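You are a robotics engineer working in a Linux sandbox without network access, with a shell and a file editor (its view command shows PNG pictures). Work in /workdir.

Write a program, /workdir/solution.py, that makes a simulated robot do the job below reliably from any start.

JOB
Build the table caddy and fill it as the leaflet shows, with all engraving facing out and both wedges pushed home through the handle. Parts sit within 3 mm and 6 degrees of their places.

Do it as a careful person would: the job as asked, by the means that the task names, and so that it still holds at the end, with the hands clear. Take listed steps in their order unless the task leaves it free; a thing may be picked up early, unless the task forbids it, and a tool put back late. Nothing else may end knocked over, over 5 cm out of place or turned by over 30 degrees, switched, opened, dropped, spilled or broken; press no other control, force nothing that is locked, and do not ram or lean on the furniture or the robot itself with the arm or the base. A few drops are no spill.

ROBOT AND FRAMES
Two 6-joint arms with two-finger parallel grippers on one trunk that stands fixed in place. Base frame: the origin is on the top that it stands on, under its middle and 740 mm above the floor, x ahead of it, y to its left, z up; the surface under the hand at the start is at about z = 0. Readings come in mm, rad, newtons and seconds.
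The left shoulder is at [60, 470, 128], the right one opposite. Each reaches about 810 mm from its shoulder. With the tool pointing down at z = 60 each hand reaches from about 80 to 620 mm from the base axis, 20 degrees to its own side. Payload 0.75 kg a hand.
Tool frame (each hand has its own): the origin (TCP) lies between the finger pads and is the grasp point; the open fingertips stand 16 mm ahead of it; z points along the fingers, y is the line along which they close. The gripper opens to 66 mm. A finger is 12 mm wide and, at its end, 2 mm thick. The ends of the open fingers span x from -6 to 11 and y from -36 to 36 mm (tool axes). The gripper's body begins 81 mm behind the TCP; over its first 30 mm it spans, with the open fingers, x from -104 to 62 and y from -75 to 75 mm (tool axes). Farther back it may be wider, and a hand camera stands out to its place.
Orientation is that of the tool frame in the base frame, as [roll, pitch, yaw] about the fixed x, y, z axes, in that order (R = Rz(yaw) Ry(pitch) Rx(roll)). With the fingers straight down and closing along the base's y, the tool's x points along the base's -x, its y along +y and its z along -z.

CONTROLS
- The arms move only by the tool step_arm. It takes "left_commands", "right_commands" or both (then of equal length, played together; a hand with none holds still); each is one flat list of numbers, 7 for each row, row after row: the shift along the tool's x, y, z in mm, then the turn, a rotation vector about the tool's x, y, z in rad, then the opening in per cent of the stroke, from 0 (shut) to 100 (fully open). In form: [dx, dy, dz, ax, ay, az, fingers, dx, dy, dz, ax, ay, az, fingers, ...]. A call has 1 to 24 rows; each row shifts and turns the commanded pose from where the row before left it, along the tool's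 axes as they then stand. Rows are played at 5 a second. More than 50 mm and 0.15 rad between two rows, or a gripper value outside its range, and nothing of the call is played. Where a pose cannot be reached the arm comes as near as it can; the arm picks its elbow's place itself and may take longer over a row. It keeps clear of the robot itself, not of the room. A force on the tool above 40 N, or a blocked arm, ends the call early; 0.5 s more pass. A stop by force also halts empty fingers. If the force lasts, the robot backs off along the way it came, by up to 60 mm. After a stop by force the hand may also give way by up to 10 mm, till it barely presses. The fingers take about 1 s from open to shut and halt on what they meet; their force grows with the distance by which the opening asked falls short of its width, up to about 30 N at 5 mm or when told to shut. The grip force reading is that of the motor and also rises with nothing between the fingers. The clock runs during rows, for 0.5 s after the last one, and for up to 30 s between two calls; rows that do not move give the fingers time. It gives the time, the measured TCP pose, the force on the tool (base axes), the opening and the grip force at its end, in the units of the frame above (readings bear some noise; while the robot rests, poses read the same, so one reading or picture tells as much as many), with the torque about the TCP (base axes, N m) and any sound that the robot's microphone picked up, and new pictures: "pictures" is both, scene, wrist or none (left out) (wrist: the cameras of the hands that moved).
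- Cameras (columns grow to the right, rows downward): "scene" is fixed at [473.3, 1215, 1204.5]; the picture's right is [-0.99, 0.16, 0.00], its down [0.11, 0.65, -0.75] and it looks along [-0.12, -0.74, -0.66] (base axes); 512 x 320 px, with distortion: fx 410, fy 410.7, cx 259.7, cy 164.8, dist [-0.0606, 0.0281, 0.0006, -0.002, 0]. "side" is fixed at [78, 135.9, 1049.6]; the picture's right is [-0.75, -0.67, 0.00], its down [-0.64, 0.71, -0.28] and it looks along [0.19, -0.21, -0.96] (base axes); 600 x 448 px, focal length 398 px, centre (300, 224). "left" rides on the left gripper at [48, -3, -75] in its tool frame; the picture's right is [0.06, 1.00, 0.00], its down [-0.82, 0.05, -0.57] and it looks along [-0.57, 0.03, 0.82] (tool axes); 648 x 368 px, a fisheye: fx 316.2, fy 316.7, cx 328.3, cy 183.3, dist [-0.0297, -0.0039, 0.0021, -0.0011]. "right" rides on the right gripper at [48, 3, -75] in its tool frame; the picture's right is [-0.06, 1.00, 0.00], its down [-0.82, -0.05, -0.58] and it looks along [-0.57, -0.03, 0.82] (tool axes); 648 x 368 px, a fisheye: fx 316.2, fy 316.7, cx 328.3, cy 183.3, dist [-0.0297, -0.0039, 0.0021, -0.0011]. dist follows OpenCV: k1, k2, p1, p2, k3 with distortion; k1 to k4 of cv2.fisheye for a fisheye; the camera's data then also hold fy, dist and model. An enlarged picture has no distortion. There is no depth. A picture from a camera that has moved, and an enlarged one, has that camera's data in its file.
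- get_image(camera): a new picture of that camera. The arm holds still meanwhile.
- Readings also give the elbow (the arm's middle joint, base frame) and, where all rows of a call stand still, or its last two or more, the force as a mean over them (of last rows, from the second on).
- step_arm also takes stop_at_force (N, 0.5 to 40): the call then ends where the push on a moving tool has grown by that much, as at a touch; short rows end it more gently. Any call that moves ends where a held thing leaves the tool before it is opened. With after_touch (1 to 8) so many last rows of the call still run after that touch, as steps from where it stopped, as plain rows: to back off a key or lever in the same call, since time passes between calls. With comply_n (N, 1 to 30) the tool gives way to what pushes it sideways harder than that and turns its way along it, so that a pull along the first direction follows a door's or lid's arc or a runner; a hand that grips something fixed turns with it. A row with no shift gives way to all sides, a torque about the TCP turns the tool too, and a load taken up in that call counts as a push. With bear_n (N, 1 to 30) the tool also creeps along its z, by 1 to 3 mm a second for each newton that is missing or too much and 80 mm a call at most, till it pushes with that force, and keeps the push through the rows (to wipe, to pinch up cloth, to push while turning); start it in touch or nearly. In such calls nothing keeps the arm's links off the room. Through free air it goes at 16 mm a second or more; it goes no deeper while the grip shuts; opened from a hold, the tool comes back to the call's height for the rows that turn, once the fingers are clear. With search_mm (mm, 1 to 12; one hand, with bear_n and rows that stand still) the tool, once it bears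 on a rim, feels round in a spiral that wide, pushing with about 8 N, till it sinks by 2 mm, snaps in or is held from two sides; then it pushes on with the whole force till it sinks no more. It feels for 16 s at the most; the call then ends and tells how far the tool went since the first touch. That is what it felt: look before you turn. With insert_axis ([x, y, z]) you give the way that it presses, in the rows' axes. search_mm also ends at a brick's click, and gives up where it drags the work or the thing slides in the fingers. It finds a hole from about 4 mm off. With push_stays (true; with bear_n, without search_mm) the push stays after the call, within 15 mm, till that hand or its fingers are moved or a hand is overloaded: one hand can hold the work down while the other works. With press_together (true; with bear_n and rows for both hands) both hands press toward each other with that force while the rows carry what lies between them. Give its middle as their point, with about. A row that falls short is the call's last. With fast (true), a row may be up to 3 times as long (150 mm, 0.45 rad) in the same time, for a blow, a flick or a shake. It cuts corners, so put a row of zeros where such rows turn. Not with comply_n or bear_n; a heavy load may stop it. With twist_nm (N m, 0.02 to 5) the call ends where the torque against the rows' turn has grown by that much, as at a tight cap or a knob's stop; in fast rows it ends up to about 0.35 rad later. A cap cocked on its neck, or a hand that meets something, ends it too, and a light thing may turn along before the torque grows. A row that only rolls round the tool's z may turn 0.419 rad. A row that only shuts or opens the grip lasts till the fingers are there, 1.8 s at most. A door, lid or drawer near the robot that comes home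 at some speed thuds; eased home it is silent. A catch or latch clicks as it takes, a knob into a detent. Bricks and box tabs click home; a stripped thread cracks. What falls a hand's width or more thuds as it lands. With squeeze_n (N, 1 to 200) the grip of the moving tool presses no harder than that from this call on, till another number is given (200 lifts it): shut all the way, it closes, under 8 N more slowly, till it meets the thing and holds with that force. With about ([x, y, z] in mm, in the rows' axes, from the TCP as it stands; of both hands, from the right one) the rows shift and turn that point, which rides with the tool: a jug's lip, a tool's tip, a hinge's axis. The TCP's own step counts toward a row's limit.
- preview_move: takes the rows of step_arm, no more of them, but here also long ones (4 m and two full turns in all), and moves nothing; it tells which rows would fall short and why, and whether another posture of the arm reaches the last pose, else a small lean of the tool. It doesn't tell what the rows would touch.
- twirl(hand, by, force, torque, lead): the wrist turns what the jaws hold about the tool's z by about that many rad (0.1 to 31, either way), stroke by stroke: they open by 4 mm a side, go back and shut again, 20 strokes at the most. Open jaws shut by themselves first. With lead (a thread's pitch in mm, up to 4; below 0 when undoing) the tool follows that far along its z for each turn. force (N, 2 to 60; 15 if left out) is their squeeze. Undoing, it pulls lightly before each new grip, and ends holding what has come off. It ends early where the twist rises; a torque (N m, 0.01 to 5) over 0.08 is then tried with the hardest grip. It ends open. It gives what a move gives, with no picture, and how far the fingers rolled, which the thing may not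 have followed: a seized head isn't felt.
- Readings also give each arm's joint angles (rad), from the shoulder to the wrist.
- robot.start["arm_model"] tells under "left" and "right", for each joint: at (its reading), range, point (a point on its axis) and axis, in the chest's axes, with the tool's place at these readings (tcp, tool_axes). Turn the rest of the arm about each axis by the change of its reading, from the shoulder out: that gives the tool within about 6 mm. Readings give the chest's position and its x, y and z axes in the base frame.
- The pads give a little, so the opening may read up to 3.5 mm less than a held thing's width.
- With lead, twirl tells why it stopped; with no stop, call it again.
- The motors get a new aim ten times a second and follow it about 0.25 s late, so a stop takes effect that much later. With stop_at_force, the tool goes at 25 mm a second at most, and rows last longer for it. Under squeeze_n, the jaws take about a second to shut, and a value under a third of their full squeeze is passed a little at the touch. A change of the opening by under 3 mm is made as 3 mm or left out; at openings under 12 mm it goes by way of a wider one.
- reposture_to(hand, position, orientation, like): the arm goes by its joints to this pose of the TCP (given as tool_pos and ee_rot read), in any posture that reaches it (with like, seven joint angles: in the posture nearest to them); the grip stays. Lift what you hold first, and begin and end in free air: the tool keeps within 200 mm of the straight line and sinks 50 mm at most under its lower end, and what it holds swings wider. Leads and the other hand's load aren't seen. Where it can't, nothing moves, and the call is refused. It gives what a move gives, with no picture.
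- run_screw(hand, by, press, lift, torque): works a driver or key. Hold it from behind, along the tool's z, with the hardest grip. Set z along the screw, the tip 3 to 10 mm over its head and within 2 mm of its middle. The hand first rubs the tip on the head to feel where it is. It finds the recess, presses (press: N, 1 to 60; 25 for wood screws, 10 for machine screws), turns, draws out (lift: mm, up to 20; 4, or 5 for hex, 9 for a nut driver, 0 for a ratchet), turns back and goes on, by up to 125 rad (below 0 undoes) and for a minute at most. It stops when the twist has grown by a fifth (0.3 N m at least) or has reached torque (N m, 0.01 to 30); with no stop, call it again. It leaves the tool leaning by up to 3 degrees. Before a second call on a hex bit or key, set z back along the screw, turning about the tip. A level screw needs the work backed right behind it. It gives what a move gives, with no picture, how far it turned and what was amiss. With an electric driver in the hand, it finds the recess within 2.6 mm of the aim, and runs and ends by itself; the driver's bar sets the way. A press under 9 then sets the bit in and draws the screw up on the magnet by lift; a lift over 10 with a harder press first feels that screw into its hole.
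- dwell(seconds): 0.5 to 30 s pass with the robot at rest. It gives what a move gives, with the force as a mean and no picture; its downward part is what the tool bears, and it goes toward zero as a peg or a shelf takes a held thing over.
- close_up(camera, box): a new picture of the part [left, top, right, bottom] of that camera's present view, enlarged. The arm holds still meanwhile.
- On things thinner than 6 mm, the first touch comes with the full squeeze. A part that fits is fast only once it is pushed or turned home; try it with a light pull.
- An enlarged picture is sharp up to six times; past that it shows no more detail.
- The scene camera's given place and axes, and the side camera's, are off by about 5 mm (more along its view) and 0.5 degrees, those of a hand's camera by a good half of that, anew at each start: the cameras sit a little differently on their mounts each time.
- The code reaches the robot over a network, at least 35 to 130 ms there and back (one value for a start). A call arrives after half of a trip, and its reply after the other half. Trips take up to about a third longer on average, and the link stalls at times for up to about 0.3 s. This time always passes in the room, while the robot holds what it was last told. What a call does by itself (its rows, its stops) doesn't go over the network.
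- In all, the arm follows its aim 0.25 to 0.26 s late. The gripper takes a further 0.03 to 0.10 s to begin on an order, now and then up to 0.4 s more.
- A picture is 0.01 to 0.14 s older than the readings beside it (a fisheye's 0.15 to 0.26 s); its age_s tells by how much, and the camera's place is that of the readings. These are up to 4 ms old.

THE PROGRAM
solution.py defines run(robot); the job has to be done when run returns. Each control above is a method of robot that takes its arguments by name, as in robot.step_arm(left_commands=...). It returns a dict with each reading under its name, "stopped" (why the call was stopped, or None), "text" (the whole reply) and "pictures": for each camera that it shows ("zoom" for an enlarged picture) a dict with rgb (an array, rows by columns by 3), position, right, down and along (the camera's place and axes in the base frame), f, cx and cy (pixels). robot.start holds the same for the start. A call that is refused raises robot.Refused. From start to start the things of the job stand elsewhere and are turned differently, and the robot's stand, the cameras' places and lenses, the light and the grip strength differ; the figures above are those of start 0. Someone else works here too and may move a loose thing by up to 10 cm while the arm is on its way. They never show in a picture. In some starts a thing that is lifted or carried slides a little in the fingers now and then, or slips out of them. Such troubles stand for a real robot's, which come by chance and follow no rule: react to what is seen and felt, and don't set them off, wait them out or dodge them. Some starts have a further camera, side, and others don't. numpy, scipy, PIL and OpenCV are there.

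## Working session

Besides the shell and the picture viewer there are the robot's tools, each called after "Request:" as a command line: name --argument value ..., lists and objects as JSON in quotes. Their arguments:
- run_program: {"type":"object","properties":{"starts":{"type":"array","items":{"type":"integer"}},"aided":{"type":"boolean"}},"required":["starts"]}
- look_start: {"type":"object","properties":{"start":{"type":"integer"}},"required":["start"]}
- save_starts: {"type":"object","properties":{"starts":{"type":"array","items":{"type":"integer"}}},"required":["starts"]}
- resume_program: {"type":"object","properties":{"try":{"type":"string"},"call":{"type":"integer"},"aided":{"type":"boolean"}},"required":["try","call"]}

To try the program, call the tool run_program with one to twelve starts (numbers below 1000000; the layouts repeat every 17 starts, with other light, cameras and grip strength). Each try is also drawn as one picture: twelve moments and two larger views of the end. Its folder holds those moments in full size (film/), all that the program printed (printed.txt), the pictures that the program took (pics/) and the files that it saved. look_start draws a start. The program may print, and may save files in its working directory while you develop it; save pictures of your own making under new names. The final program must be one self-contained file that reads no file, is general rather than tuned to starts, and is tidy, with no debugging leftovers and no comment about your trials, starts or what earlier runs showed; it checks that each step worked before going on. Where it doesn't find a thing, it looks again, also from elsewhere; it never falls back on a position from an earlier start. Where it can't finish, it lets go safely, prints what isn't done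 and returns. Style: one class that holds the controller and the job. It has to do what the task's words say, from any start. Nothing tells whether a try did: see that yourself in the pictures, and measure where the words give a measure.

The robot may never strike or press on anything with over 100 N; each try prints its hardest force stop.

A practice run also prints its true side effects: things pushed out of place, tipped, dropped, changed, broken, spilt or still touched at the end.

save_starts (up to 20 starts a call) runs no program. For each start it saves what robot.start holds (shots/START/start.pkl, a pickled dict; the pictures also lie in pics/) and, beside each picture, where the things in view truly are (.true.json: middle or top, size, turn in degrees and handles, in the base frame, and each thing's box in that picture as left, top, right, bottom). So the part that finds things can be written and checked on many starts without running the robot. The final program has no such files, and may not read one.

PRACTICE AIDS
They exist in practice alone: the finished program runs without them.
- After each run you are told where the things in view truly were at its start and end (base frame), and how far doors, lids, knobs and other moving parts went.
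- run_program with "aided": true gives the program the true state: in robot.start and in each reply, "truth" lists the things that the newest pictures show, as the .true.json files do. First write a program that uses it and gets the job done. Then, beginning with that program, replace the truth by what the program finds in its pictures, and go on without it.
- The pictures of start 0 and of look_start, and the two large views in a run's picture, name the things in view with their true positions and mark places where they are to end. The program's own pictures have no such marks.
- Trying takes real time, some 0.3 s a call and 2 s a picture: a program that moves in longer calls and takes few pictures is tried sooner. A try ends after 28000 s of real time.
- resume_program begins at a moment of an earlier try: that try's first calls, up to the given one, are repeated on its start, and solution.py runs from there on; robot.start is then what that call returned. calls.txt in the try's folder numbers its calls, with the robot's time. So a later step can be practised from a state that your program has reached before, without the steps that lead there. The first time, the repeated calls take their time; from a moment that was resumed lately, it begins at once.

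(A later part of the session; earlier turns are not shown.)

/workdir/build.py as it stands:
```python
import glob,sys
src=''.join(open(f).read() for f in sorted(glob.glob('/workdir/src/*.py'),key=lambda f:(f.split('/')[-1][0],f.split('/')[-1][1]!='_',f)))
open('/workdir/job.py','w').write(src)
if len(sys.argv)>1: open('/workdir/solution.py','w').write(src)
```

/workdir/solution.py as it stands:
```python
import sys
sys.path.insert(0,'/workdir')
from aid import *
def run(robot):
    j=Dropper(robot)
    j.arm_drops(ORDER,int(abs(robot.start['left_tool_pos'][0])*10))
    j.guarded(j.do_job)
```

```bash
cd /workdir && python3 build.py 1 && wc solution.py && awk 'length > 120' solution.py | wc -l && cat t14.py && cat t9.py && cat aid.py | head -150
```

```text
  2235  14514 119500 solution.py
7
# offline: rescue planning in saved states with "no room"
from aid import *
import glob,re
class T(Aid):
    def pick(s,hand,name,grasp,twin):
        s.put(name,inv(grasp.held),np.zeros(6),hand); s.grasp[hand]=grasp; s.reply[hand+'_opening']=grasp.width
    def travel(s,*a,**k): pass
    def look(s,*a,**k): return {}
    def watch(s,*a,**k): return False
    def seize(s,hand,name,grasp,twin): s.pick(hand,name,grasp,twin)
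    def let_go(s,h): s.reply[h+'_opening']=66
    def park(s,h): pass
    def approach(s,hand,name,g): s.log('PRESS',hand,name,apply(s.where(name)@g.pose,[PAD,0,TIP]).round(),'z',(s.where(name)@g.pose)[:3,2],'y',(s.where(name)@g.pose)[:3,1])
    def play(s,*a,**k): pass
def states(pat):
    for f in sorted(glob.glob(f'runs/{pat}/log.txt')):
        L=open(f).read().split('\n'); seen=set()
        for k,l in enumerate(L):
            m=re.search(r'NOTE no room to \w+ the (.*?) \|',l)
            if m and m[1] not in seen:
                seen.add(m[1]); yield f.replace('log.txt','mark_'+L[k+1].split()[2]+'.pkl'),m[1]
if __name__=='__main__':
  for f,name in states(sys.argv[1]):
    if len(sys.argv)>2 and sys.argv[2] not in name: continue
    j=T.__new__(T); j.restore(f); j.robot=None; j.logf=sys.stdout
    print('==',f,name,apply(j.where(name),SHAPES[name].middle).round(),j.where(name)[:3,2])
    try: j.rescue(name,j.free_spots(name)[0] if name in CONDIMENTS else j.seat(name))
    except RuntimeError as e: print('ERR',e)
# t9.py RUN FALLEN_N [repeats] : offline fallen search on a run's scans
from t4 import *
run,n=sys.argv[1],int(sys.argv[2])
mem,name,last,wrong,ns=pickle.load(open(f'runs/{run}/fallen_{n:03d}.pkl','rb'))
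S=[rescan(run,k) for k in ns[-8:]]; j=S[-1][0]; j.scans=[s[2] for s in S]
for k in range(int(sys.argv[3]) if len(sys.argv)>3 else 3):
    t=time.process_time(); sc,T=j.search_fallen(name,last,[]); print(name,round(sc,2),apply(T,SHAPES[name].middle).round(1),T[:3,2],T[:3,0],f'{time.process_time()-t:.1f}s')
ims=[]
for jj,v,s in S[:6]:
    jj.put(name,T,np.zeros(6)); ims.append(jj.draw(v,[name]))
mont(ims,3 if len(ims)>4 else 2,'v/a.png',1)
from dev import *
class Aid(Dev):
    NAMES={'ketchup bottle':'ketchup','mustard bottle':'mustard','salt shaker':'salt','pepper shaker':'pepper','toothpick dispenser':'toothpicks'}
    def search(s,name,wrong):
        t=time.process_time(); r=super().search(name,wrong); s.log('SEARCH',name,round(r[0],2),apply(r[1],SHAPES[name].middle).round(),round(heading(r[1][:3,0])),'up' if r[1][2,2]>.5 else 'lying',len(s.scans),f'{time.process_time()-t:.1f}s'); return r
    def confirm(s,name,T,hand=None):
        ok=super().confirm(name,T,hand); T=s.where(name); s.log('CONFIRM',name,bool(ok),apply(T,SHAPES[name].middle).round(1),round(heading(T[:3,0]),1),'tilt',round(np.degrees(np.arccos(np.clip(T[2,2],-1,1))),1)); return ok
    def orient(s,view,name):
        t=s.things[name]; a=t.lead; r=super().orient(view,name); s.log('ORIENT',name,view.n,round(r,2),'diff',round(t.lead-a,3),'kept' if s.things[name] is t else 'TURNED'); return r
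    def scan(s,*a,**k):
        n=len(s.scans); super().scan(*a,**k)
        if len(s.scans)>n: s.scans[-1].n=s.n; s.log('scan',s.n,a)
    def truth(s,*names):
        for t in s.robot.last.get('truth',[]):
            if any(n in t['name'] for n in names): s.log('   truth',t['name'],t['centre'],t['yaw'],t['tilt'])
    def run_in(s,hand,goal,back):
        super().run_in(hand,goal,back)
        T=s.where(hand); s.log('   run',hand,'err',T[:3,3]-goal[:3,3],np.degrees(rotvec(T[:3,:3]@goal[:3,:3].T)),'q',np.degrees(arm_joints(hand,T)-arm_joints(hand,goal)),'F',s.reply[hand+'_wrist_force'])
    def miss(s,*a):
        m=super().miss(*a); s.log('      miss',round(m,2)); return m
    def rel(s,name,place=None):
        s.log(name,'vs place',deg(gap(ON_BASE[name] if place is None else place,s.relative(name,'base'))).round(1))
    def enter(s,name,seat,gate,side,aside,look):
        ok=super().enter(name,seat,gate,side,aside,look); s.log('ENTER',name,gate.level,gate.tilt*side,ok,s.offset(name,seat(gate.level)).ravel().round(1),'F',s.reply[s.things[name].parent+'_wrist_force']); return ok
    def sink(s,name,seat,level,look):
        ok=super().sink(name,seat,level,look); s.log('SINK',name,level,ok,s.offset(name,seat(level)).ravel().round(1),'F',s.reply[s.things[name].parent+'_wrist_force'],'base',xyz(s.where('base'))[[0,1,5]].round()); return ok
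    def choose_grasp(s,hand,name,choices,here,goal,ignore=()):
        t=time.process_time(); r=super().choose_grasp(hand,name,choices,here,goal,ignore)
        if r[1] is None: s.log('GRASP none',hand,name,len(choices),f'{time.process_time()-t:.1f}s'); return r
        ends=[T@r[1].pose for T in (here,None if goal is None else goal@inv(r[2])) if T is not None]
        s.log('GRASP',hand,name,round(r[0],1),'w',r[1].width,'at',apply(r[1].pose,[PAD,0,TIP]).round(),'skew',np.degrees(gap(r[1].held,r[1].pose)[3:]).round(),'q',*[np.degrees(arm_joints(hand,A)).round() for A in ends],'z',*[A[:3,2] for A in ends],f'{time.process_time()-t:.1f}s')
        return r
    def seize(s,hand,name,*a):
        super().seize(hand,name,*a); s.log('SEIZED',hand,name,'opening',s.reply[hand+'_opening'])
    def meeting(s,name,choices):
        t=time.process_time(); g,T=super().meeting(name,choices); s.log('MEET',name,len(choices),apply(g.pose,[PAD,0,TIP]).round(),xyz(T).round(),f'{time.process_time()-t:.1f}s'); return g,T
    def search_fallen(s,name,last,wrong):
        t=time.process_time(); r=super().search_fallen(name,last,wrong); s.log('FALLEN',name,round(r[0],2),apply(r[1],SHAPES[name].middle).round(),'n',r[1][:3,2],'x',r[1][:3,0],len(s.scans),f'{time.process_time()-t:.1f}s')
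        pickle.dump((s.memory(),name,last,wrong,[c.n for c in s.scans]),open(f'fallen_{s.n:03d}.pkl','wb')); return r
    def drag(s,name):
        a=apply(s.where(name),SHAPES[name].middle); t=time.process_time(); super().drag(name); s.log('DRAG',name,a.round(),'->',apply(s.where(name),SHAPES[name].middle).round(),f'{time.process_time()-t:.1f}s')
    def play(s,hand,aims,rest=0,**o):
        super().play(hand,aims,rest,**o)
        if 'bear_n' in o: s.log('   bore',hand,(s.read[hand]-s.aim[hand])[:3,3].round(1),'F',s.reply[hand+'_wrist_force'],'tip',apply(s.where(hand),[PAD,0,TIP]).round(1))
    def approach(s,hand,name,g):
        s.log('approach',hand,name,apply(s.where(name)@g.pose,[PAD,0,TIP]).round(),'z',(s.where(name)@g.pose)[:3,2],'y',(s.where(name)@g.pose)[:3,1]); super().approach(hand,name,g)
    def rescue(s,name,goal):
        super().rescue(name,goal); s.log('RESCUED',name)
    def watch(s,hand,points,*a,**k):
        ok=super().watch(hand,points,*a,**k); d=points.mean(0)-s.where(hand+' camera')[:3,3]
        s.log('watch',hand,[round(float(x)) for x in a[:4]],ok,'got',round(heading(d)),round(np.degrees(np.arccos(-unit(d)[2]))),round(np.linalg.norm(d))); return ok
    def realign(s,hand):
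        a=s.read[hand]; super().realign(hand); s.log('realign',hand,round(span(a,s.read[hand]),1),hand in s.adrift)
    def face(s,view,name):
        ink=super().face(view,name); s.log('INK',name,view.n,round(ink,3))
    def check(s,name,swing):
        ok=super().check(name,swing); s.log('CHECK',name,swing,ok,apply(s.where(name),SHAPES[name].middle).round(1),'n',s.where(name)[:3,2]); return ok
    def at_home(s,name):
        ok=super().at_home(name); s.rel(name); s.log('HOME' if ok else 'NOTE not home',name); return ok
    def pick(s,hand,name,*a):
        super().pick(hand,name,*a); s.mark('held_'+name.replace(' ','_'))
    def install(s,name):
        super().install(name); s.mark(name.replace(' ','_'))
    def survey(s):
        super().survey(); s.calib(); s.mark('surveyed')
    def put_aside(s,name,depth=0):
        s.log('NOTE aside',name); super().put_aside(name,depth)
    def slide_base(s):
        ok=super().slide_base(); s.log('BASE',ok,xyz(s.where('base'))[[0,1,5]].round())
        if ok: s.mark('based')
        return ok
    def recover(s):
        if sys.exc_info()[0]: s.log('NOTE',sys.exc_info()[1],'|',' '.join(f.name for f in traceback.extract_tb(sys.exc_info()[2])[1:])); s.mark(f'trouble{s.robot.calls}')
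        super().recover()
    def guarded(s,f):
        try: f()
        except Exception: s.log(traceback.format_exc())
        s.log('cpu',round(time.process_time()))

class Dropper(Aid):
    """practice: lets each listed thing fall once while it is carried"""
    TRUE={'first':'','second':'','end wall':'end wall','long wall':'engraved','handle':'handle','deck':'deck','wedge':'wedge','plaque':'plaque','salt':'salt','pepper':'pepper','toothpicks':'toothpick','ketchup':'ketchup','mustard':'mustard'}
    def arm_drops(s,names,seed):
        s.drops=set(names); s.dice=np.random.default_rng(seed); s.cut=None
    def set_in(s,name,entered=False):
        if name in getattr(s,'drops',()):
            s.drops.discard(name); s.tries[name]=6; s.cut=(name,min(s.dice.uniform(0.25,1.4),1.0))
        super().set_in(name,entered)
    def play(s,hand,aims,rest=0,**o):
        if getattr(s,'cut',None) and s.carried(hand) and len(aims)>2:
            (name,f),s.cut=s.cut,None; k=max(int(f*len(aims)),2)
            super().play(hand,aims[:k-1],0 if f<1 else 3)
            s.opening[hand]=min(s.grasp[hand].width+9,66)
            try: super().play(hand,aims[k-1:k+1],2)
            except RuntimeError: pass
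            s.opening[hand]=0; s.reply[hand+'_opening']=0
            s.dropped=name; s.log('NOTE DROP',name,round(f,2),xyz(s.where(name)).round())
            raise RuntimeError('dropped')
        super().play(hand,aims,rest,**o)
    def snap(s,hand,points=None):
        v=super().snap(hand,points)
        if getattr(s,'dropped',None) and points is None:
            key=[w for k,w in s.TRUE.items() if w and k in s.dropped]
            s.truth(*key)
        return v
    def rescue(s,name,goal):
        s.dropped=None; return super().rescue(name,goal)
    def install(s,name):
        try: super().install(name)
        except RuntimeError as e:
            if name in ('handle','deck') or s.carried('left') or s.carried('right'): raise
            s.log('NOTE FAILED',name,e)
def find_mark(robot,pattern):
    import glob
    for f in sorted(glob.glob('/workdir/runs/'+pattern)):
        d=pickle.load(open(f,'rb'))
        if abs(d['reply']['time']-robot.start['time'])<0.3 and np.allclose(d['reply']['left_tool_pos'],robot.start['left_tool_pos'],atol=2): return f
def go_on(j,names):
    try:
        for name in names:
            if name==WEDGES[0] and span(j.relative('plaque','racks'),SPARE_SLOT)>30: j.rack_plaque()
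            j.install(name)
    except RuntimeError as e: j.log('NOTE FAILED',e); print('failed',e)
    j.recover(); j.park('left'); j.park('right')
```

Request:
run_program --starts '[98,93]'

```text
start 98: the program ran to its end; ended at 2028 s after 1051 calls; force stops 0; side effects: none; picture: runs/048_start98/film.png
truly, at the start (base frame, mm): caddy base middle [256.0, -44.0, 5.0], turned 106.0 degrees; caddy end wall middle [240.0, 245.0, 40.0], turned -90.0 degrees; engraved caddy wall middle [350.0, 245.0, 37.0], turned -90.0 degrees; caddy end wall middle [295.0, 245.0, 40.0], turned -90.0 degrees; engraved caddy wall middle [405.0, 245.0, 37.0], turned -90.0 degrees; caddy handle middle [460.0, 245.0, 75.0], turned -90.0 degrees; ketchup bottle middle [459.0, -411.0, 73.0], turned 154.0 degrees; mustard bottle middle [417.0, -564.0, 21.0], turned 146.0 degrees; salt shaker middle [415.0, -329.0, 44.0], turned -177.0 degrees; pepper shaker middle [459.0, -570.0, 44.0], turned -15.0 degrees; toothpick dispenser middle [116.0, -261.0, 44.0], turned -95.0 degrees; caddy deck middle [315.0, -290.0, 23.0], turned -90.0 degrees; caddy wedge middle [445.0, -37.0, 24.0], turned -90.0 degrees; caddy wedge middle [445.0, -102.0, 24.0], turned -90.0 degrees; menu plaque middle [445.0, 50.0, 64.0], turned -90.0 degrees; caddy leaflet middle [613.0, -41.0, 133.0], turned -90.0 degrees
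truly, at the end (base frame, mm): caddy base middle [224.0, 12.0, 5.0], turned 179.0 degrees; caddy end wall middle [320.0, 11.0, 34.0], turned -91.0 degrees; engraved caddy wall middle [223.0, -44.0, 31.0], turned -1.0 degrees; caddy end wall middle [128.0, 13.0, 34.0], turned -91.0 degrees; engraved caddy wall middle [224.0, 68.0, 31.0], turned 179.0 degrees; caddy handle middle [223.0, 12.0, 69.0], turned -1.0 degrees; ketchup bottle middle [288.0, -19.0, 84.0], turned -102.0 degrees; mustard bottle middle [158.0, -16.0, 84.0], turned 177.0 degrees; salt shaker middle [290.0, 38.0, 55.0], turned -154.0 degrees; pepper shaker middle [158.0, 40.0, 55.0], turned 75.0 degrees; toothpick dispenser middle [222.0, -26.0, 54.0], turned 39.0 degrees; caddy deck middle [223.0, 12.0, 63.0], turned 179.0 degrees; caddy wedge middle [199.0, 13.0, 82.0], turned -91.0 degrees; caddy wedge middle [247.0, 12.0, 82.0], turned -91.0 degrees; menu plaque middle [223.0, 59.0, 67.0], turned 179.0 degrees

start 93: the program ran to its end; ended at 1990 s after 1104 calls; force stops 0; side effects: none; picture: runs/048_start93/film.png
truly, at the start (base frame, mm): caddy base middle [214.0, -71.0, 5.0], turned -32.0 degrees; caddy end wall middle [240.0, 245.0, 40.0], turned -90.0 degrees; engraved caddy wall middle [350.0, 245.0, 37.0], turned -90.0 degrees; caddy end wall middle [295.0, 245.0, 40.0], turned -90.0 degrees; engraved caddy wall middle [405.0, 245.0, 37.0], turned -90.0 degrees; caddy handle middle [460.0, 245.0, 75.0], turned -90.0 degrees; ketchup bottle middle [427.0, -198.0, 73.0], turned -115.0 degrees; mustard bottle middle [561.0, -242.0, 73.0], turned 0.0 degrees; salt shaker middle [497.0, -388.0, 44.0], turned -108.0 degrees; pepper shaker middle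 [338.0, -531.0, 44.0], turned -107.0 degrees; toothpick dispenser middle [388.0, -316.0, 44.0], turned -14.0 degrees; caddy deck middle [236.0, -239.0, 19.0], turned -105.0 degrees; caddy wedge middle [445.0, -37.0, 24.0], turned -90.0 degrees; caddy wedge middle [445.0, -102.0, 24.0], turned -90.0 degrees; menu plaque middle [445.0, 50.0, 64.0], turned -90.0 degrees; caddy leaflet middle [599.0, 59.0, 133.0], turned -88.0 degrees
truly, at the end (base frame, mm): caddy base middle [230.0, 7.0, 5.0], turned 4.0 degrees; caddy end wall middle [326.0, 14.0, 34.0], turned -86.0 degrees; engraved caddy wall middle [233.0, -48.0, 31.0], turned 4.0 degrees; caddy end wall middle [134.0, 1.0, 34.0], turned -86.0 degrees; engraved caddy wall middle [226.0, 63.0, 31.0], turned -176.0 degrees; caddy handle middle [230.0, 7.0, 69.0], turned 4.0 degrees; ketchup bottle middle [299.0, -17.0, 84.0], turned -30.0 degrees; mustard bottle middle [167.0, -26.0, 84.0], turned 122.0 degrees; salt shaker middle [294.0, 39.0, 55.0], turned -78.0 degrees; pepper shaker middle [163.0, 32.0, 55.0], turned 52.0 degrees; toothpick dispenser middle [233.0, -29.0, 54.0], turned 58.0 degrees; caddy deck middle [230.0, 7.0, 63.0], turned -176.0 degrees; caddy wedge middle [206.0, 7.0, 82.0], turned -86.0 degrees; caddy wedge middle [254.0, 10.0, 82.0], turned -86.0 degrees; menu plaque middle [227.0, 55.0, 67.0], turned -176.0 degrees
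```

View /workdir/runs/048_start98/film.png

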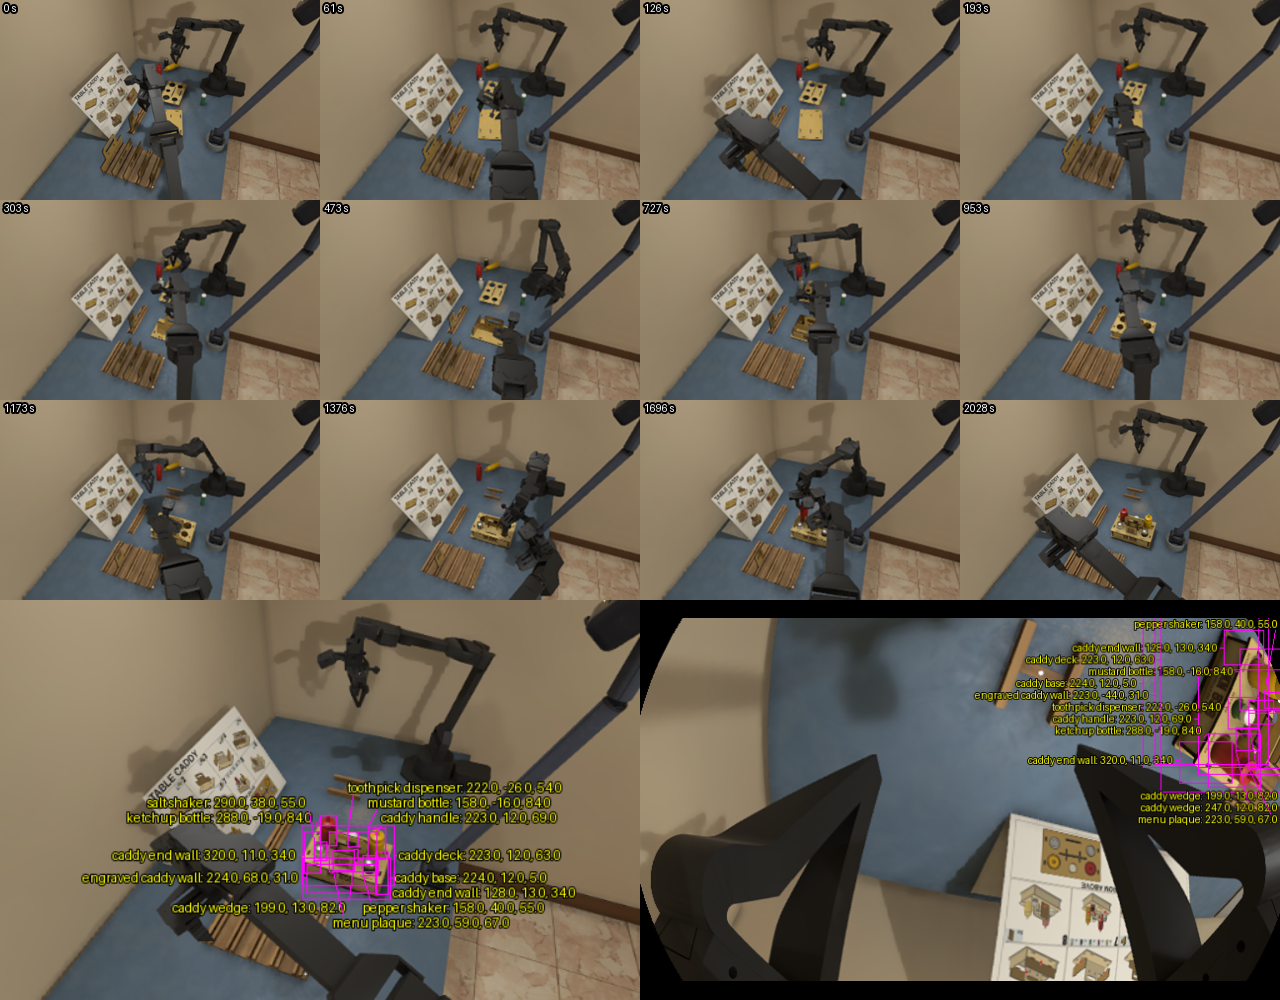

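```bash
cd /workdir && cat runs/048_start98/printed.txt runs/048_start93/printed.txt; cp solution.py v/solution_048.py; ls runs/048_start98; python3 t14.py '04[2-7]*' | grep "==\|DRAG\|PRESS"
```

```text
calls.txt
film
film.png
pics
printed.txt
solution.py
== runs/042_start44/mark_trouble253.pkl first end wall [230. 136.  34.] [-0.79 -0.1   0.61]
== runs/042_start45/mark_trouble542.pkl near long wall [382. 281.  22.] [-0.05  0.04 -1.  ]
== runs/042_start46/mark_trouble139.pkl handle [519. 107.  53.] [ 0.72  0.04 -0.69]
== runs/042_start49/mark_trouble386.pkl second end wall [226. 186.  -3.] [-0.18 -0.11 -0.98]
[827] DRAG second end wall [226. 186.  -3.] -> [226. 186.  -3.] 1.6s
== runs/043_start34/mark_trouble700.pkl salt [311. 125.  17.] [-0.93  0.38 -0.  ]
== runs/043_start34/mark_trouble836.pkl pepper [ 636. -306.   17.] [0.99 0.1  0.  ]
== runs/043_start34/mark_trouble1229.pkl mustard [307. -70.  21.] [-1.    0.02  0.  ]
== runs/044_start43/mark_trouble693.pkl second wedge [397.  72.  -0.] [-0.05 -0.22  0.97]
[1255] DRAG second wedge [397.  72.  -0.] -> [397.  72.  -0.] 1.4s
== runs/044_start43/mark_trouble1450.pkl pepper [29. 62. 17.] [-0.8  0.6  0. ]
[2715] DRAG pepper [29. 62. 17.] -> [29. 62. 17.] 2.2s
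== runs/044_start43/mark_trouble1988.pkl ketchup [ 263. -277.   21.] [-0.36 -0.93  0.  ]
== runs/047_start71/mark_trouble342.pkl first end wall [362.  31.  16.] [-0.4   0.01  0.92]
[673] PRESS left first end wall [365.  53.  20.] z [ 0.22  0.   -0.98] y [0.08 1.   0.02]
[673] DRAG first end wall [362.  31.  16.] -> [362. -81.  16.] 2.1s
== runs/047_start71/mark_trouble1978.pkl mustard [91. 47. 21.] [0.08 0.99 0.09]
[4140] DRAG mustard [91. 47. 21.] -> [91. 47. 21.] 1.3s
== runs/047_start74/mark_trouble646.pkl far long wall [599. -41.  13.] [ 0.08 -0.07  0.99]
[1336] DRAG far long wall [599. -41.  13.] -> [599. -41.  13.] 0.7s
== runs/047_start74/mark_trouble872.pkl second wedge [351.  63.   2.] [ 0.    0.02 -1.  ]
[1802] PRESS left second wedge [354.  70.   5.] z [-0.18  0.01 -0.98] y [-0.08  1.    0.02]
[1802] DRAG second wedge [351.  63.   2.] -> [407. 119.   2.] 1.2s
== runs/047_start74/mark_trouble948.pkl first wedge [437.  75.   1.] [ 0.03 -0.1   0.99]
[1955] DRAG first wedge [437.  75.   1.] -> [437.  75.   1.] 1.1s
== runs/047_start76/mark_trouble723.pkl far long wall [598. -45.  31.] [ 0.18  0.07 -0.98]
[1496] DRAG far long wall [598. -45.  31.] -> [598. -45.  31.] 1.1s
== runs/047_start76/mark_trouble2222.pkl toothpicks [ 457. -222.   11.] [ 0.93  0.36 -0.04]
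[4210] DRAG toothpicks [ 457. -222.   11.] -> [ 457. -222.   11.] 1.2s
== runs/047_start76/mark_trouble6586.pkl plaque [341.  38.   2.] [-0.  0. -1.]
[10765] PRESS left plaque [342.  30.   4.] z [-0.02 -0.02 -1.  ] y [-0.82  0.58  0.  ]
[10765] DRAG plaque [341.  38.   2.] -> [333.  69.   2.] 2.1s
== runs/047_start79/mark_trouble264.pkl first end wall [382.  58.  26.] [ 0.19 -0.   -0.98]
[552] PRESS left first end wall [370.  48.  26.] z [ 0.27  0.01 -0.96] y [-0.14  0.99 -0.03]
[552] DRAG first end wall [382.  58.  26.] -> [386.  11.  26.] 1.5s
== runs/047_start79/mark_trouble864.pkl second wedge [395.   7.  25.] [-1.    0.01 -0.02]
```

```bash
cd /workdir && grep -l "DROP" runs/*/log.txt > /tmp/dropruns; for f in $(ls runs/0[34]*/log.txt); do if ! grep -q $f /tmp/dropruns; then grep -H "NOTE" $f | grep -v "aside" | cut -c1-190 | head -6; fi; done
```

```text
runs/039_start2/log.txt:[213] NOTE the fingers missed the base | slide_base slide_base close_on
runs/040_start1/log.txt:[1716] NOTE not home ketchup
runs/040_start1/log.txt:[1971] NOTE not home mustard
runs/040_start1/log.txt:[2082] NOTE not home mustard
runs/040_start1/log.txt:[2186] NOTE not home mustard
runs/040_start1/log.txt:[2287] NOTE not home mustard
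runs/040_start1/log.txt:[2388] NOTE not home mustard
runs/040_start13/log.txt:[1657] NOTE not home ketchup
runs/040_start13/log.txt:[2115] NOTE not home mustard
runs/040_start13/log.txt:[2262] NOTE not home mustard
runs/040_start13/log.txt:[2372] NOTE not home mustard
runs/040_start13/log.txt:[2482] NOTE not home mustard
runs/040_start13/log.txt:[2584] NOTE not home mustard
runs/040_start3/log.txt:[348] NOTE the left arm was stopped: stopped in row 19 (left hand): the held thing left the tool; the commanded pose is now the measured one | step set_in travel play
runs/040_start3/log.txt:[527] NOTE the first end wall isn't found | step fetch locate find
runs/040_start3/log.txt:[694] NOTE the first end wall isn't found | step fetch locate find
runs/040_start3/log.txt:[871] NOTE the first end wall isn't found | step fetch locate find
runs/040_start3/log.txt:[1074] NOTE the first end wall isn't found | step fetch locate find
runs/040_start7/log.txt:[1311] NOTE the pepper isn't where it was | step fetch pick pick close_on look
runs/040_start7/log.txt:[1810] NOTE not home mustard
runs/040_start7/log.txt:[1912] NOTE not home mustard
runs/040_start7/log.txt:[2008] NOTE not home mustard
runs/040_start7/log.txt:[2110] NOTE not home mustard
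runs/040_start7/log.txt:[2224] NOTE not home mustard
runs/040_start8/log.txt:[1002] NOTE the plaque can't be set down | step set_down
runs/040_start8/log.txt:[1842] NOTE not home ketchup
runs/040_start8/log.txt:[1949] NOTE not home ketchup
runs/040_start8/log.txt:[2054] NOTE not home ketchup
runs/040_start8/log.txt:[2160] NOTE not home ketchup
runs/040_start8/log.txt:[2268] NOTE not home ketchup
runs/041_start39/log.txt:[676] NOTE the left arm was stopped: stopped in row 6 (left hand): the held thing left the tool; the commanded pose is now the measured one | step fetch pick pick sl
runs/041_start39/log.txt:[1271] NOTE no room to take the salt | step
runs/041_start39/log.txt:[1275] NOTE no room to take the salt | step
runs/041_start39/log.txt:[1280] NOTE no room to take the salt | step
runs/041_start39/log.txt:[1285] NOTE no room to take the salt | step
runs/041_start39/log.txt:[1290] NOTE no room to take the salt | step
runs/041_start40/log.txt:[300] NOTE the base isn't where it was | slide_base slide_base close_on look
runs/041_start40/log.txt:[1632] NOTE the toothpicks isn't where it was | step fetch pick pick seize seize close_on look
runs/041_start40/log.txt:[1657] NOTE the toothpicks isn't where it was | step fetch pick pick seize seize close_on look
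runs/041_start40/log.txt:[1683] NOTE the toothpicks isn't where it was | step fetch pick pick seize seize close_on look
runs/041_start40/log.txt:[1709] NOTE the toothpicks isn't where it was | step fetch pick pick seize seize close_on look
runs/041_start40/log.txt:[1735] NOTE the toothpicks isn't where it was | step fetch pick pick seize seize close_on look
runs/045_start37/log.txt:[1276] NOTE the pepper isn't where it was | step fetch pick pick seize seize close_on look
runs/045_start37/log.txt:[1300] NOTE the pepper isn't where it was | step fetch pick pick seize seize close_on look
runs/045_start37/log.txt:[1327] NOTE the pepper isn't where it was | step fetch pick pick seize seize close_on look
runs/045_start37/log.txt:[1676] NOTE the pepper doesn't go in | step set_in
runs/045_start41/log.txt:[226] NOTE the base isn't where it was | slide_base slide_base close_on look
runs/045_start42/log.txt:[748] NOTE the right arm was stopped: stopped in row 19 (right hand): the held thing left the tool; the commanded pose is now the measured one | step set_in travel p
runs/045_start42/log.txt:[777] NOTE not home deck
runs/045_start42/log.txt:[933] NOTE the right arm was stopped: None | step set_in lower <genexpr> <genexpr> passes enter enter settle run_in run_in play
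runs/045_start42/log.txt:[1512] NOTE the deck doesn't go in | step set_in
runs/045_start42/log.txt:[2008] NOTE the right arm was stopped: stopped in row 2 (right hand): the held thing left the tool; the commanded pose is now the measured one | step set_in lower <g
runs/045_start42/log.txt:[2298] NOTE the deck isn't found | locate find
runs/045_start57/log.txt:[366] NOTE the left arm was stopped: stopped in row 4 (left hand): the held thing left the tool; the commanded pose is now the measured one | step set_in travel play
runs/046_start48/log.txt:[175] NOTE the base isn't where it was | slide_base slide_base close_on look
```

```bash
cd /workdir && cat dr.py; python3 dr.py 047 | cut -c1-220
```

```text
# outcome of each practice drop
import sys,glob,re,collections
for f in sorted(glob.glob(f'runs/{sys.argv[1]}*/log.txt')):
    print(f.split('/')[1]); cur=None
    def flush():
        if cur: print('  ',cur['head'],'->',cur.get('end','??'),'|',' '.join(cur['ev']),'|',dict(collections.Counter(cur['tr'])))
    for l in open(f):
        t=re.match(r'\[(\d+)\]',l); t=t and t[1]
        if 'NOTE DROP' in l:
            flush(); m=re.search(r'DROP (.*?) ([\d.]+) ',l); cur=dict(name=m[1],head=f'{t} {m[1]} {m[2]}',ev=[],tr=[])
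        elif cur and 'end' not in cur:
            if f'HOME {cur["name"]}' in l: cur['end']=f'ok {t}'
            elif 'NOTE FAILED' in l: cur['end']=f'FAILED {t}'
            elif 'RESCUED' in l: cur['ev'].append('R')
            elif 'FALLEN' in l: cur['ev'].append('f')
            elif 'SEIZED' in l: cur['ev'].append('s')
            elif 'not home' in l: cur['ev'].append('n')
            elif 'NOTE' in l and '|' in l and 'dropped' not in l: cur['tr'].append(l.split('NOTE ')[1].split(' |')[0].replace(cur['name'],'#')[:40])
    flush()
047_start69
   256 handle 0.72 -> ok 479 | f f s | {}
   519 first end wall 1.0 -> ok 644 | f s | {}
   691 second end wall 1.0 -> ok 972 | f s f s s R | {'no free way for the right arm': 1}
   1019 near long wall 0.76 -> ok 1290 | f s s s R | {}
   1335 far long wall 1.0 -> ok 1638 | f f s s R | {}
   1692 deck 0.95 -> ?? | f f f f f f f f f f f f f f f f f f f f f f f f f f f f f f f f f f f f f f f f f f f f f f f f f f f f f f f f f f f f f f f f f f f f f f f f | {"the # isn't found": 6}
047_start71
   252 handle 1.0 -> ok 587 | f s s s R | {}
   627 first end wall 0.82 -> FAILED 778 | f f | {'no room to take the #': 5, 'the fingers missed the #': 1}
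   807 second end wall 0.33 -> ok 978 | f s s R | {}
   1019 near long wall 0.54 -> ok 1258 | f s s s R | {}
   1298 far long wall 0.8 -> ok 1455 | f s | {}
   1500 deck 0.62 -> ok 1640 | f s | {}
   1748 second wedge 1.0 -> ok 2088 | f s f s s s R | {"the hands can't pass the #": 1}
   2126 first wedge 0.37 -> ok 2326 | f s s R | {}
   2377 salt 1.0 -> ok 2677 | f s s R s | {}
   2720 pepper 1.0 -> ok 3239 | f f f f f f f s s R s | {}
   3288 toothpicks 0.31 -> ok 3593 | f s s s R s | {}
   3646 ketchup 0.46 -> ok 4004 | f s s s R s | {}
   4060 mustard 1.0 -> FAILED 4170 | f | {'no room to take the #': 6}
   4217 plaque 1.0 -> ok 4433 | f s s s R | {}
047_start74
   397 handle 1.0 -> ok 597 | f s s R | {}
   634 first end wall 0.72 -> ok 739 | f s | {}
   780 second end wall 1.0 -> ok 904 | f s | {}
   947 near long wall 0.91 -> ok 1207 | f s s s R | {}
   1258 far long wall 0.96 -> FAILED 1409 | f | {'no room to take the #': 6}
   1450 deck 0.92 -> ok 1598 | f s | {}
   1754 second wedge 0.51 -> FAILED 1841 | f | {'no room to take the #': 6}
   1886 first wedge 0.59 -> FAILED 1999 | f f | {'no room to take the #': 6}
   2048 salt 0.9 -> ok 2423 | f f f f f f f s | {}
   2474 pepper 1.0 -> FAILED 5006 | f f f f f f f f f f f f f f f f f f f f f f f f f f f f f f f f f f f f f f f f f f f f f f f f f f f f f f f f f f f f f f f f f f f f f f f f | {"the # isn't found": 6}
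   5053 toothpicks 0.4 -> ok 5496 | f s s s R s | {}
   5542 ketchup 0.64 -> ?? | f s s s R s s n n | {"the # isn't where it was": 1, "the # doesn't go in": 1}
047_start76
   253 handle 1.0 -> ok 505 | f s s R | {}
   542 first end wall 0.82 -> ok 949 | f s s f s s s R | {"the # isn't where it was": 1, 'the right arm was stopped: stopped in ro': 1}
   991 second end wall 1.0 -> ok 1178 | f s s R | {}
   1421 far long wall 0.93 -> FAILED 1555 | f | {'no room to take the #': 6}
   1599 deck 1.0 -> ok 2536 | f s f s f s | {"the # doesn't go in": 1, 'the right arm was stopped: stopped in ro': 1}
   2660 second wedge 1.0 -> ok 2768 | f s | {}
   2807 first wedge 0.87 -> ok 3110 | f s s s R | {}
   3197 salt 1.0 -> ok 3540 | f s s R s | {}
   3594 pepper 1.0 -> ok 4080 | f f s | {'the fingers missed the #': 4}
   4122 toothpicks 0.34 -> FAILED 4250 | f f | {'no room to take the #': 6}
   4291 ketchup 0.48 -> FAILED 6870 | f s s s R s s s s | {"the # doesn't go in": 4}
   6912 mustard 0.3 -> FAILED 10680 | f s s s s s s | {"the # doesn't go in": 6}
   10717 plaque 0.53 -> FAILED 10816 | f | {'no room to take the #': 6}
047_start79
   229 handle 0.85 -> ok 467 | f s s R | {}
   504 first end wall 0.54 -> FAILED 596 | f | {'no room to take the #': 6}
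   630 second end wall 0.5 -> ok 764 | f s | {}
   811 near long wall 1.0 -> ok 1041 | f s s s R | {}
   1087 far long wall 0.56 -> ok 1347 | f s s s R | {}
   1439 deck 0.78 -> ok 1649 | f s s s R | {}
   1830 second wedge 0.34 -> FAILED 1997 | f f f f f | {'no room to take the #': 6}
   2027 first wedge 1.0 -> ok 2175 | f s | {}
   2224 salt 0.42 -> ok 2569 | f s s s s R s | {'the right arm was stopped: stopped in ro': 1}
   2617 pepper 1.0 -> ok 3551 | f f f f f f f f f f f f f f f f f f f f s s R s | {"the # isn't found": 1}
   3598 toothpicks 0.5 -> ok 4064 | f f f f f f f s s s R s | {}
   4122 ketchup 1.0 -> ok 4304 | f s | {}
   4345 mustard 0.4 -> ok 4642 | f s s s R s | {}
   4684 plaque 1.0 -> ok 4939 | f s s s R | {}
047_start81
   264 handle 1.0 -> ok 468 | f s s R | {}
   508 first end wall 1.0 -> ok 655 | f s | {}
   696 second end wall 1.0 -> ok 893 | f s s R | {}
   936 near long wall 0.57 -> ok 1361 | f s s f s s s R n | {"the # isn't where it was": 1}
   1397 far long wall 0.27 -> ok 1718 | f s s s R | {}
   1829 deck 1.0 -> ?? | n | {}
```

```bash
cd /workdir && cat src/c_pictures.py | sed -n 100,190p; cat t4.py; grep -n "truth engraved" runs/047_start74/log.txt | sed -n '1,40p' | tail -8; grep "FALLEN far" runs/047_start74/log.txt runs/047_start76/log.txt
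```

```text
    found, maps = np.isfinite(sectors), np.empty((16, *sectors.shape), np.float16)
    for k in range(16):
        free = np.ones(found.shape, np.uint8)
        free[found] = np.abs((sectors[found] - k + 8) % 16 - 8) > 0.9
        maps[k] = np.minimum(cv2.distanceTransform(free, cv2.DIST_L2, 3), 99)
    return maps


def sight_lines(view):
    """The direction that each cell of 8 by 8 pixels of a fisheye picture sees, in the camera's frame."""
    cells = np.stack(np.meshgrid(np.arange(4, view.size[0], 8), np.arange(4, view.size[1], 8)), -1)
    bent = (cells - view.centre) / view.focal
    radius = np.linalg.norm(bent, axis=2, keepdims=True)
    angle = radius / (1 + view.fisheye[0] * radius ** 2)
    return np.dstack([unit(bent) * np.sin(angle), np.cos(angle)]), in_frame(view, cells, 0)


def make_scan(view, camera, arms, known):
    """A whole picture made ready for searching: its colours less the table's, and its edges off some known points."""
    rays, framed = sight_lines(view)
    rays, eye = rays @ camera[:3, :3].T, camera[:3, 3]
    ends = eye + rays * eye[2] / np.maximum(-rays[..., 2:], 0.2)
    free = framed & ~blocked(arms, eye, ends.reshape(-1, 3), 2.0).reshape(framed.shape)
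    tones = np.log(view.rgb + 6) @ np.float32([[1, 0, 0], [-1, 1, 1], [0, -1, 0]])
    ground = tones[4::8, 4::8][free & (np.abs(ends[..., :2] - [280, 0]) < [240, 560]).all(-1)]
    warmth = ground[:, 0] + ground[:, 1]
    table = np.median(ground[warmth <= np.quantile(warmth, 0.3)], axis=0)
    pixels, explained = project(view, apply(inv(camera), known)).round().astype(int), np.zeros(tones.shape[:2])
    explained[tuple(pixels[in_frame(view, pixels)].T[::-1])] = 1
    sectors = np.where(cv2.dilate(explained, np.ones((5, 5))), np.nan, edge_sectors(view))
    return Record(camera=camera, ends=ends, free=free, tones=tones - table, sectors=sectors, focal=view.focal,
                  centre=view.centre, size=view.size, fisheye=view.fisheye)


def evidence(scan, colour, screens):
    """For each pixel, 1 where it has the colour, 0 where it hasn't, and -1 where a known thing hides the table."""
    hidden = blocked(screens, scan.camera[:3, 3], scan.ends.reshape(-1, 3), 1.0).reshape(scan.free.shape)
    hidden = np.kron(hidden | ~scan.free, np.ones((8, 8), bool))
    marks = np.where(hidden, -1, ((scan.tones > colour[0]) & (scan.tones < colour[1])).all(-1))
    marks[[0, -1]] = marks[:, [0, -1]] = -1
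    return marks.astype(np.int8)


def free_depths(scan, screens):
    """How far each cell of a scan sees before it meets a known thing or the table."""
    eye = scan.camera[:3, 3]
    clear = first_cuts(screens, eye, scan.ends.reshape(-1, 3), 0).reshape(scan.free.shape) * scan.free
    return clear * np.linalg.norm(scan.ends - eye, axis=2)


def likeness(shape, R, origins, sights):
    """How well some scans show a thing's colour in each of some poses, from 0 to 1."""
    probes, split = np.vstack([shape.covered, shape.beside]), [0, len(shape.covered)]
    hits, seen = np.zeros((2, len(R), 2))
    for scan, marks, depths in sights:
        ways, axes = origins - scan.camera[:3, 3], R.copy()
        if shape.profile:
            axes[..., 1] = unit(np.cross(ways, R[..., 2]))
            axes[..., 0] = np.cross(axes[..., 1], R[..., 2])
        points = ((probes @ axes.transpose(0, 2, 1) + ways[:, None]) @ scan.camera[:3, :3]).astype(np.float32)
        x, y = np.moveaxis(np.clip(project(scan, points) + 0.5, 0, scan.size - 1).astype(np.int16), 2, 0)
        values = np.where(depths[y // 8, x // 8] > np.linalg.norm(points, axis=2) - 30, marks[y, x], -1)
        weights = np.minimum(400 / np.linalg.norm(ways, axis=1, keepdims=True), 1) ** 4
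        hits += weights * np.add.reduceat(values > 0, split, axis=1, dtype=int)
        seen += weights * np.add.reduceat(values >= 0, split, axis=1, dtype=int)
    doubt = 0.15 * np.array([len(shape.covered), len(shape.beside)])
    return hits[:, 0] / (seen + doubt)[:, 0] * ((seen - hits) / (seen + doubt))[:, 1] ** 2


def outline_gains(shape, R, middles, scan, maps, depths, limit):
    """For poses of a plate, how much more of its outline a scan shows than it belies: lengthwise and crosswise."""
    every = len(shape.points) // 50 + 1
    P, N = (shape.points[::every] - shape.middle).astype(np.float32), shape.normals[::every].astype(np.float32)
    axes = (R.transpose(0, 2, 1) @ scan.camera[:3, :3]).astype(np.float32)
    origins = apply(inv(scan.camera), middles).astype(np.float32)[:, None]
    eye = -origins @ axes.transpose(0, 2, 1)
    side = np.sign(eye[..., 2])
    points = P @ axes + origins + side[..., None] * axes[:, 2:] * shape.thick / 2
    pixels = project(scan, points)
    along = project(scan, points + np.cross(Z, N).astype(np.float32) @ axes) - pixels
    sectors = np.round(np.arctan2(along[..., 1], along[..., 0]) * 8 / np.pi + 4 * side).astype(int) % 16
    x, y = np.moveaxis(np.clip(pixels + 0.5, 0, scan.size - 1).astype(int), 2, 0)
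    seen = in_frame(scan, pixels) & (depths[y // 8, x // 8] > np.linalg.norm(points, axis=2) - 10)
    weights = seen * np.minimum(3 * np.abs(unit(eye)[..., 2]), 1) * np.where(((eye - P) * N).sum(2) > 0, 1, 0.5)
    shares = np.square(N[:, :2]) / np.square(N[:, :2]).sum(0)
    return (weights * (0.7 - np.minimum(maps[sectors, y, x].astype(np.float32) / limit, 1))) @ shares


from dev import *
from mont import mont
import re,resource
def rescan(run,n):
    j,v=load(run,n); j.missing=set(); j.logf=open('/dev/null','w'); own=j.arm(v.hand)
    shown=j.visible_edges(v,j.match(v,["base","deck",*IN_RACK],True),j.state)
    known=np.vstack([np.zeros(3),*(apply(j.where(name),e[0]) for name,e in shown.items())])
    return j,v,make_scan(v,j.where(v.hand+' camera'),gather(own[:2]+own[3:]+j.arm(OTHER[v.hand])).planes,known)
if __name__=='__main__':
    run='040_start3'; ns=[int(m[1]) for l in open(f'runs/{run}/log.txt') if (m:=re.match(r'\[\d+\] scan (\d+)',l)) and int(m[1])>50]
    print(ns)
    S=[rescan(run,n) for n in (53,54,55)]
    j=S[-1][0]; j.scans=[s[2] for s in S]; name='first end wall'
    for k in range(4):
        last=shift(331,31,50)@turn('z',-90+10*k)@UPRIGHT
        t=time.process_time(); sc,T=j.search_fallen(name,last,[]); print(round(sc,2),apply(T,SHAPES[name].middle).round(1),T[:3,2],T[:3,0],f'{time.process_time()-t:.1f}s')
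    ims=[]
    for jj,v,s in S:
        jj.put(name,T,np.zeros(6)); im=jj.draw(v,[name]); ims+=[im,np.repeat((np.isfinite(s.sectors)*255).astype(np.uint8)[...,None],3,2)]
    mont(ims,2,'v/a.png',1); print(resource.getrusage(0).ru_maxrss/1e3)
810:[1280]    truth engraved caddy wall [225.0, -32.0, 40.0] 2.0 90
811:[1280]    truth engraved caddy wall [222.0, 67.0, 31.0] -179.0 90
819:[1286]    truth engraved caddy wall [225.0, -32.0, 40.0] 2.0 90
820:[1286]    truth engraved caddy wall [222.0, 67.0, 31.0] -179.0 90
827:[1296]    truth engraved caddy wall [225.0, -32.0, 40.0] 2.0 90
828:[1296]    truth engraved caddy wall [222.0, 67.0, 31.0] -179.0 90
836:[1303]    truth engraved caddy wall [225.0, -32.0, 40.0] 2.0 90
837:[1303]    truth engraved caddy wall [222.0, 67.0, 31.0] -179.0 90
runs/047_start74/log.txt:[1303] FALLEN far long wall 0.27 [605. -43.  13.] n [-0.03  0.07 -1.  ] x [ 1.    0.02 -0.03] 4 2.7s
runs/047_start76/log.txt:[1456] FALLEN far long wall 0.25 [599. -45.  31.] n [-0.17 -0.08  0.98] x [0.98 0.08 0.18] 4 2.2s
```

```bash
cd /workdir && sed -n 805,812p runs/047_start74/log.txt | cut -c1-200; grep -n "truth engraved" runs/047_start76/log.txt | tail -4; grep -n "DROP far" runs/047_start7[46]/log.txt; ls runs/047_start76/fallen_* runs/047_start74/fallen_* | head -30; grep -n "def rest_heights" -A14 src/*.py; cat ed.py
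```

```text
[1274] watch left [-17, 42, 285, 0] True got -18 42 274
[1274] fit 188 left rough {'far long wall': (0.62, 146), 'base': (0.56, 9), 'handle': (0.99, 92), 'first end wall': (0.94, 47), 'second end wall': (0.97, 63)} 0.26s
[1274] fit 188 left rough {'far long wall': (0.61, 146), 'base': (0.56, 9), 'handle': (0.99, 92), 'first end wall': (0.94, 47), 'second end wall': (0.97, 63)} 0.15s
[1274] CHECK far long wall 55 False [224.3 -42.8  27.5] n [ 0.03 -1.    0.03]
[1280] watch left [-107, 32, 350, 0] True got -108 32 331
[1280]    truth engraved caddy wall [225.0, -32.0, 40.0] 2.0 90
[1280]    truth engraved caddy wall [222.0, 67.0, 31.0] -179.0 90
[1280] fit 189 left rough {'base': (0.39, 167), 'deck': (0.88, 463), 'handle': (0.98, 141), 'first end wall': (0.7, 80), 'second end wall': (0.77, 72), 'near long wall': (1.0, 133), 'second wedge': (0
890:[1450]    truth engraved caddy wall [267.0, -31.0, 67.0] 2.0 90
891:[1450]    truth engraved caddy wall [225.0, 75.0, 31.0] -179.0 90
899:[1456]    truth engraved caddy wall [267.0, -31.0, 67.0] 2.0 90
900:[1456]    truth engraved caddy wall [225.0, 75.0, 31.0] -179.0 90
runs/047_start74/log.txt:795:[1258] NOTE DROP far long wall 0.96 [226. -40.  77.  91.   0.   2.]
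runs/047_start76/log.txt:867:[1421] NOTE DROP far long wall 0.93 [234. -31.  89.  91.  -0.   3.]
runs/047_start74/fallen_053.pkl
runs/047_start74/fallen_085.pkl
runs/047_start74/fallen_111.pkl
runs/047_start74/fallen_141.pkl
runs/047_start74/fallen_192.pkl
runs/047_start74/fallen_217.pkl
runs/047_start74/fallen_254.pkl
runs/047_start74/fallen_277.pkl
runs/047_start74/fallen_282.pkl
runs/047_start74/fallen_304.pkl
runs/047_start74/fallen_310.pkl
runs/047_start74/fallen_313.pkl
runs/047_start74/fallen_316.pkl
runs/047_start74/fallen_319.pkl
runs/047_start74/fallen_322.pkl
runs/047_start74/fallen_325.pkl
runs/047_start74/fallen_360.pkl
runs/047_start74/fallen_363.pkl
runs/047_start74/fallen_366.pkl
runs/047_start74/fallen_369.pkl
runs/047_start74/fallen_372.pkl
runs/047_start74/fallen_375.pkl
runs/047_start74/fallen_378.pkl
runs/047_start74/fallen_381.pkl
runs/047_start74/fallen_384.pkl
runs/047_start74/fallen_387.pkl
runs/047_start74/fallen_390.pkl
runs/047_start74/fallen_393.pkl
runs/047_start74/fallen_400.pkl
runs/047_start74/fallen_403.pkl
src/a_geometry.py:166:def rest_heights(planes, points):
src/a_geometry.py-167-    """How far each of some clouds of points has to be raised to rest on the solids or on the table."""
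src/a_geometry.py-168-    eye = np.r_[np.median(points[:, 0, :2], axis=0), 1e5]
src/a_geometry.py-169-    steps = np.arange(-250, 251, 5.0)
src/a_geometry.py-170-    heights = np.array([1 - first_cuts(planes, eye, lattice([eye[0] + step], eye[1] + steps, [0]), 0)
src/a_geometry.py-171-                        for step in steps]) * eye[2]
src/a_geometry.py-172-    index = np.clip((points[..., :2] - eye[:2] + 252.5) // 5, 0, 100).astype(int)
src/a_geometry.py-173-    return (heights[index[..., 0], index[..., 1]] - points[..., 2]).max(1)
src/a_geometry.py-174-
src/a_geometry.py-175-
src/a_geometry.py-176-# ---------------------------------------------------------------- the arms
src/a_geometry.py-177-
src/a_geometry.py-178-HANDS = ("left", "right")
src/a_geometry.py-179-OTHER = {"left": "right", "right": "left"}
src/a_geometry.py-180-SHOULDER = {"left": np.array([60.0, 470, 128]), "right": np.array([60.0, -470, 128])}
def sub(path, old, new, count=1):
    path='/workdir/'+path
    s=open(path).read(); assert old in s, (path, old); open(path,'w').write(s.replace(old,new) if count==0 else s.replace(old,new,count))
def between(path, first, after, new):
    """replace from the text `first` up to (not including) the text `after`"""
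    path='/workdir/'+path
    s=open(path).read(); a=s.index(first); b=s.index(after,a) if after else len(s); open(path,'w').write(s[:a]+new+s[b:])
A,B,M,C,D,E,F='src/a_geometry.py src/b_shapes.py src/b2_models.py src/c_pictures.py src/d_estimate.py src/e_motion.py src/f_handling.py'.split()
G,H='src/g_finding.py','src/h_job.py'
```

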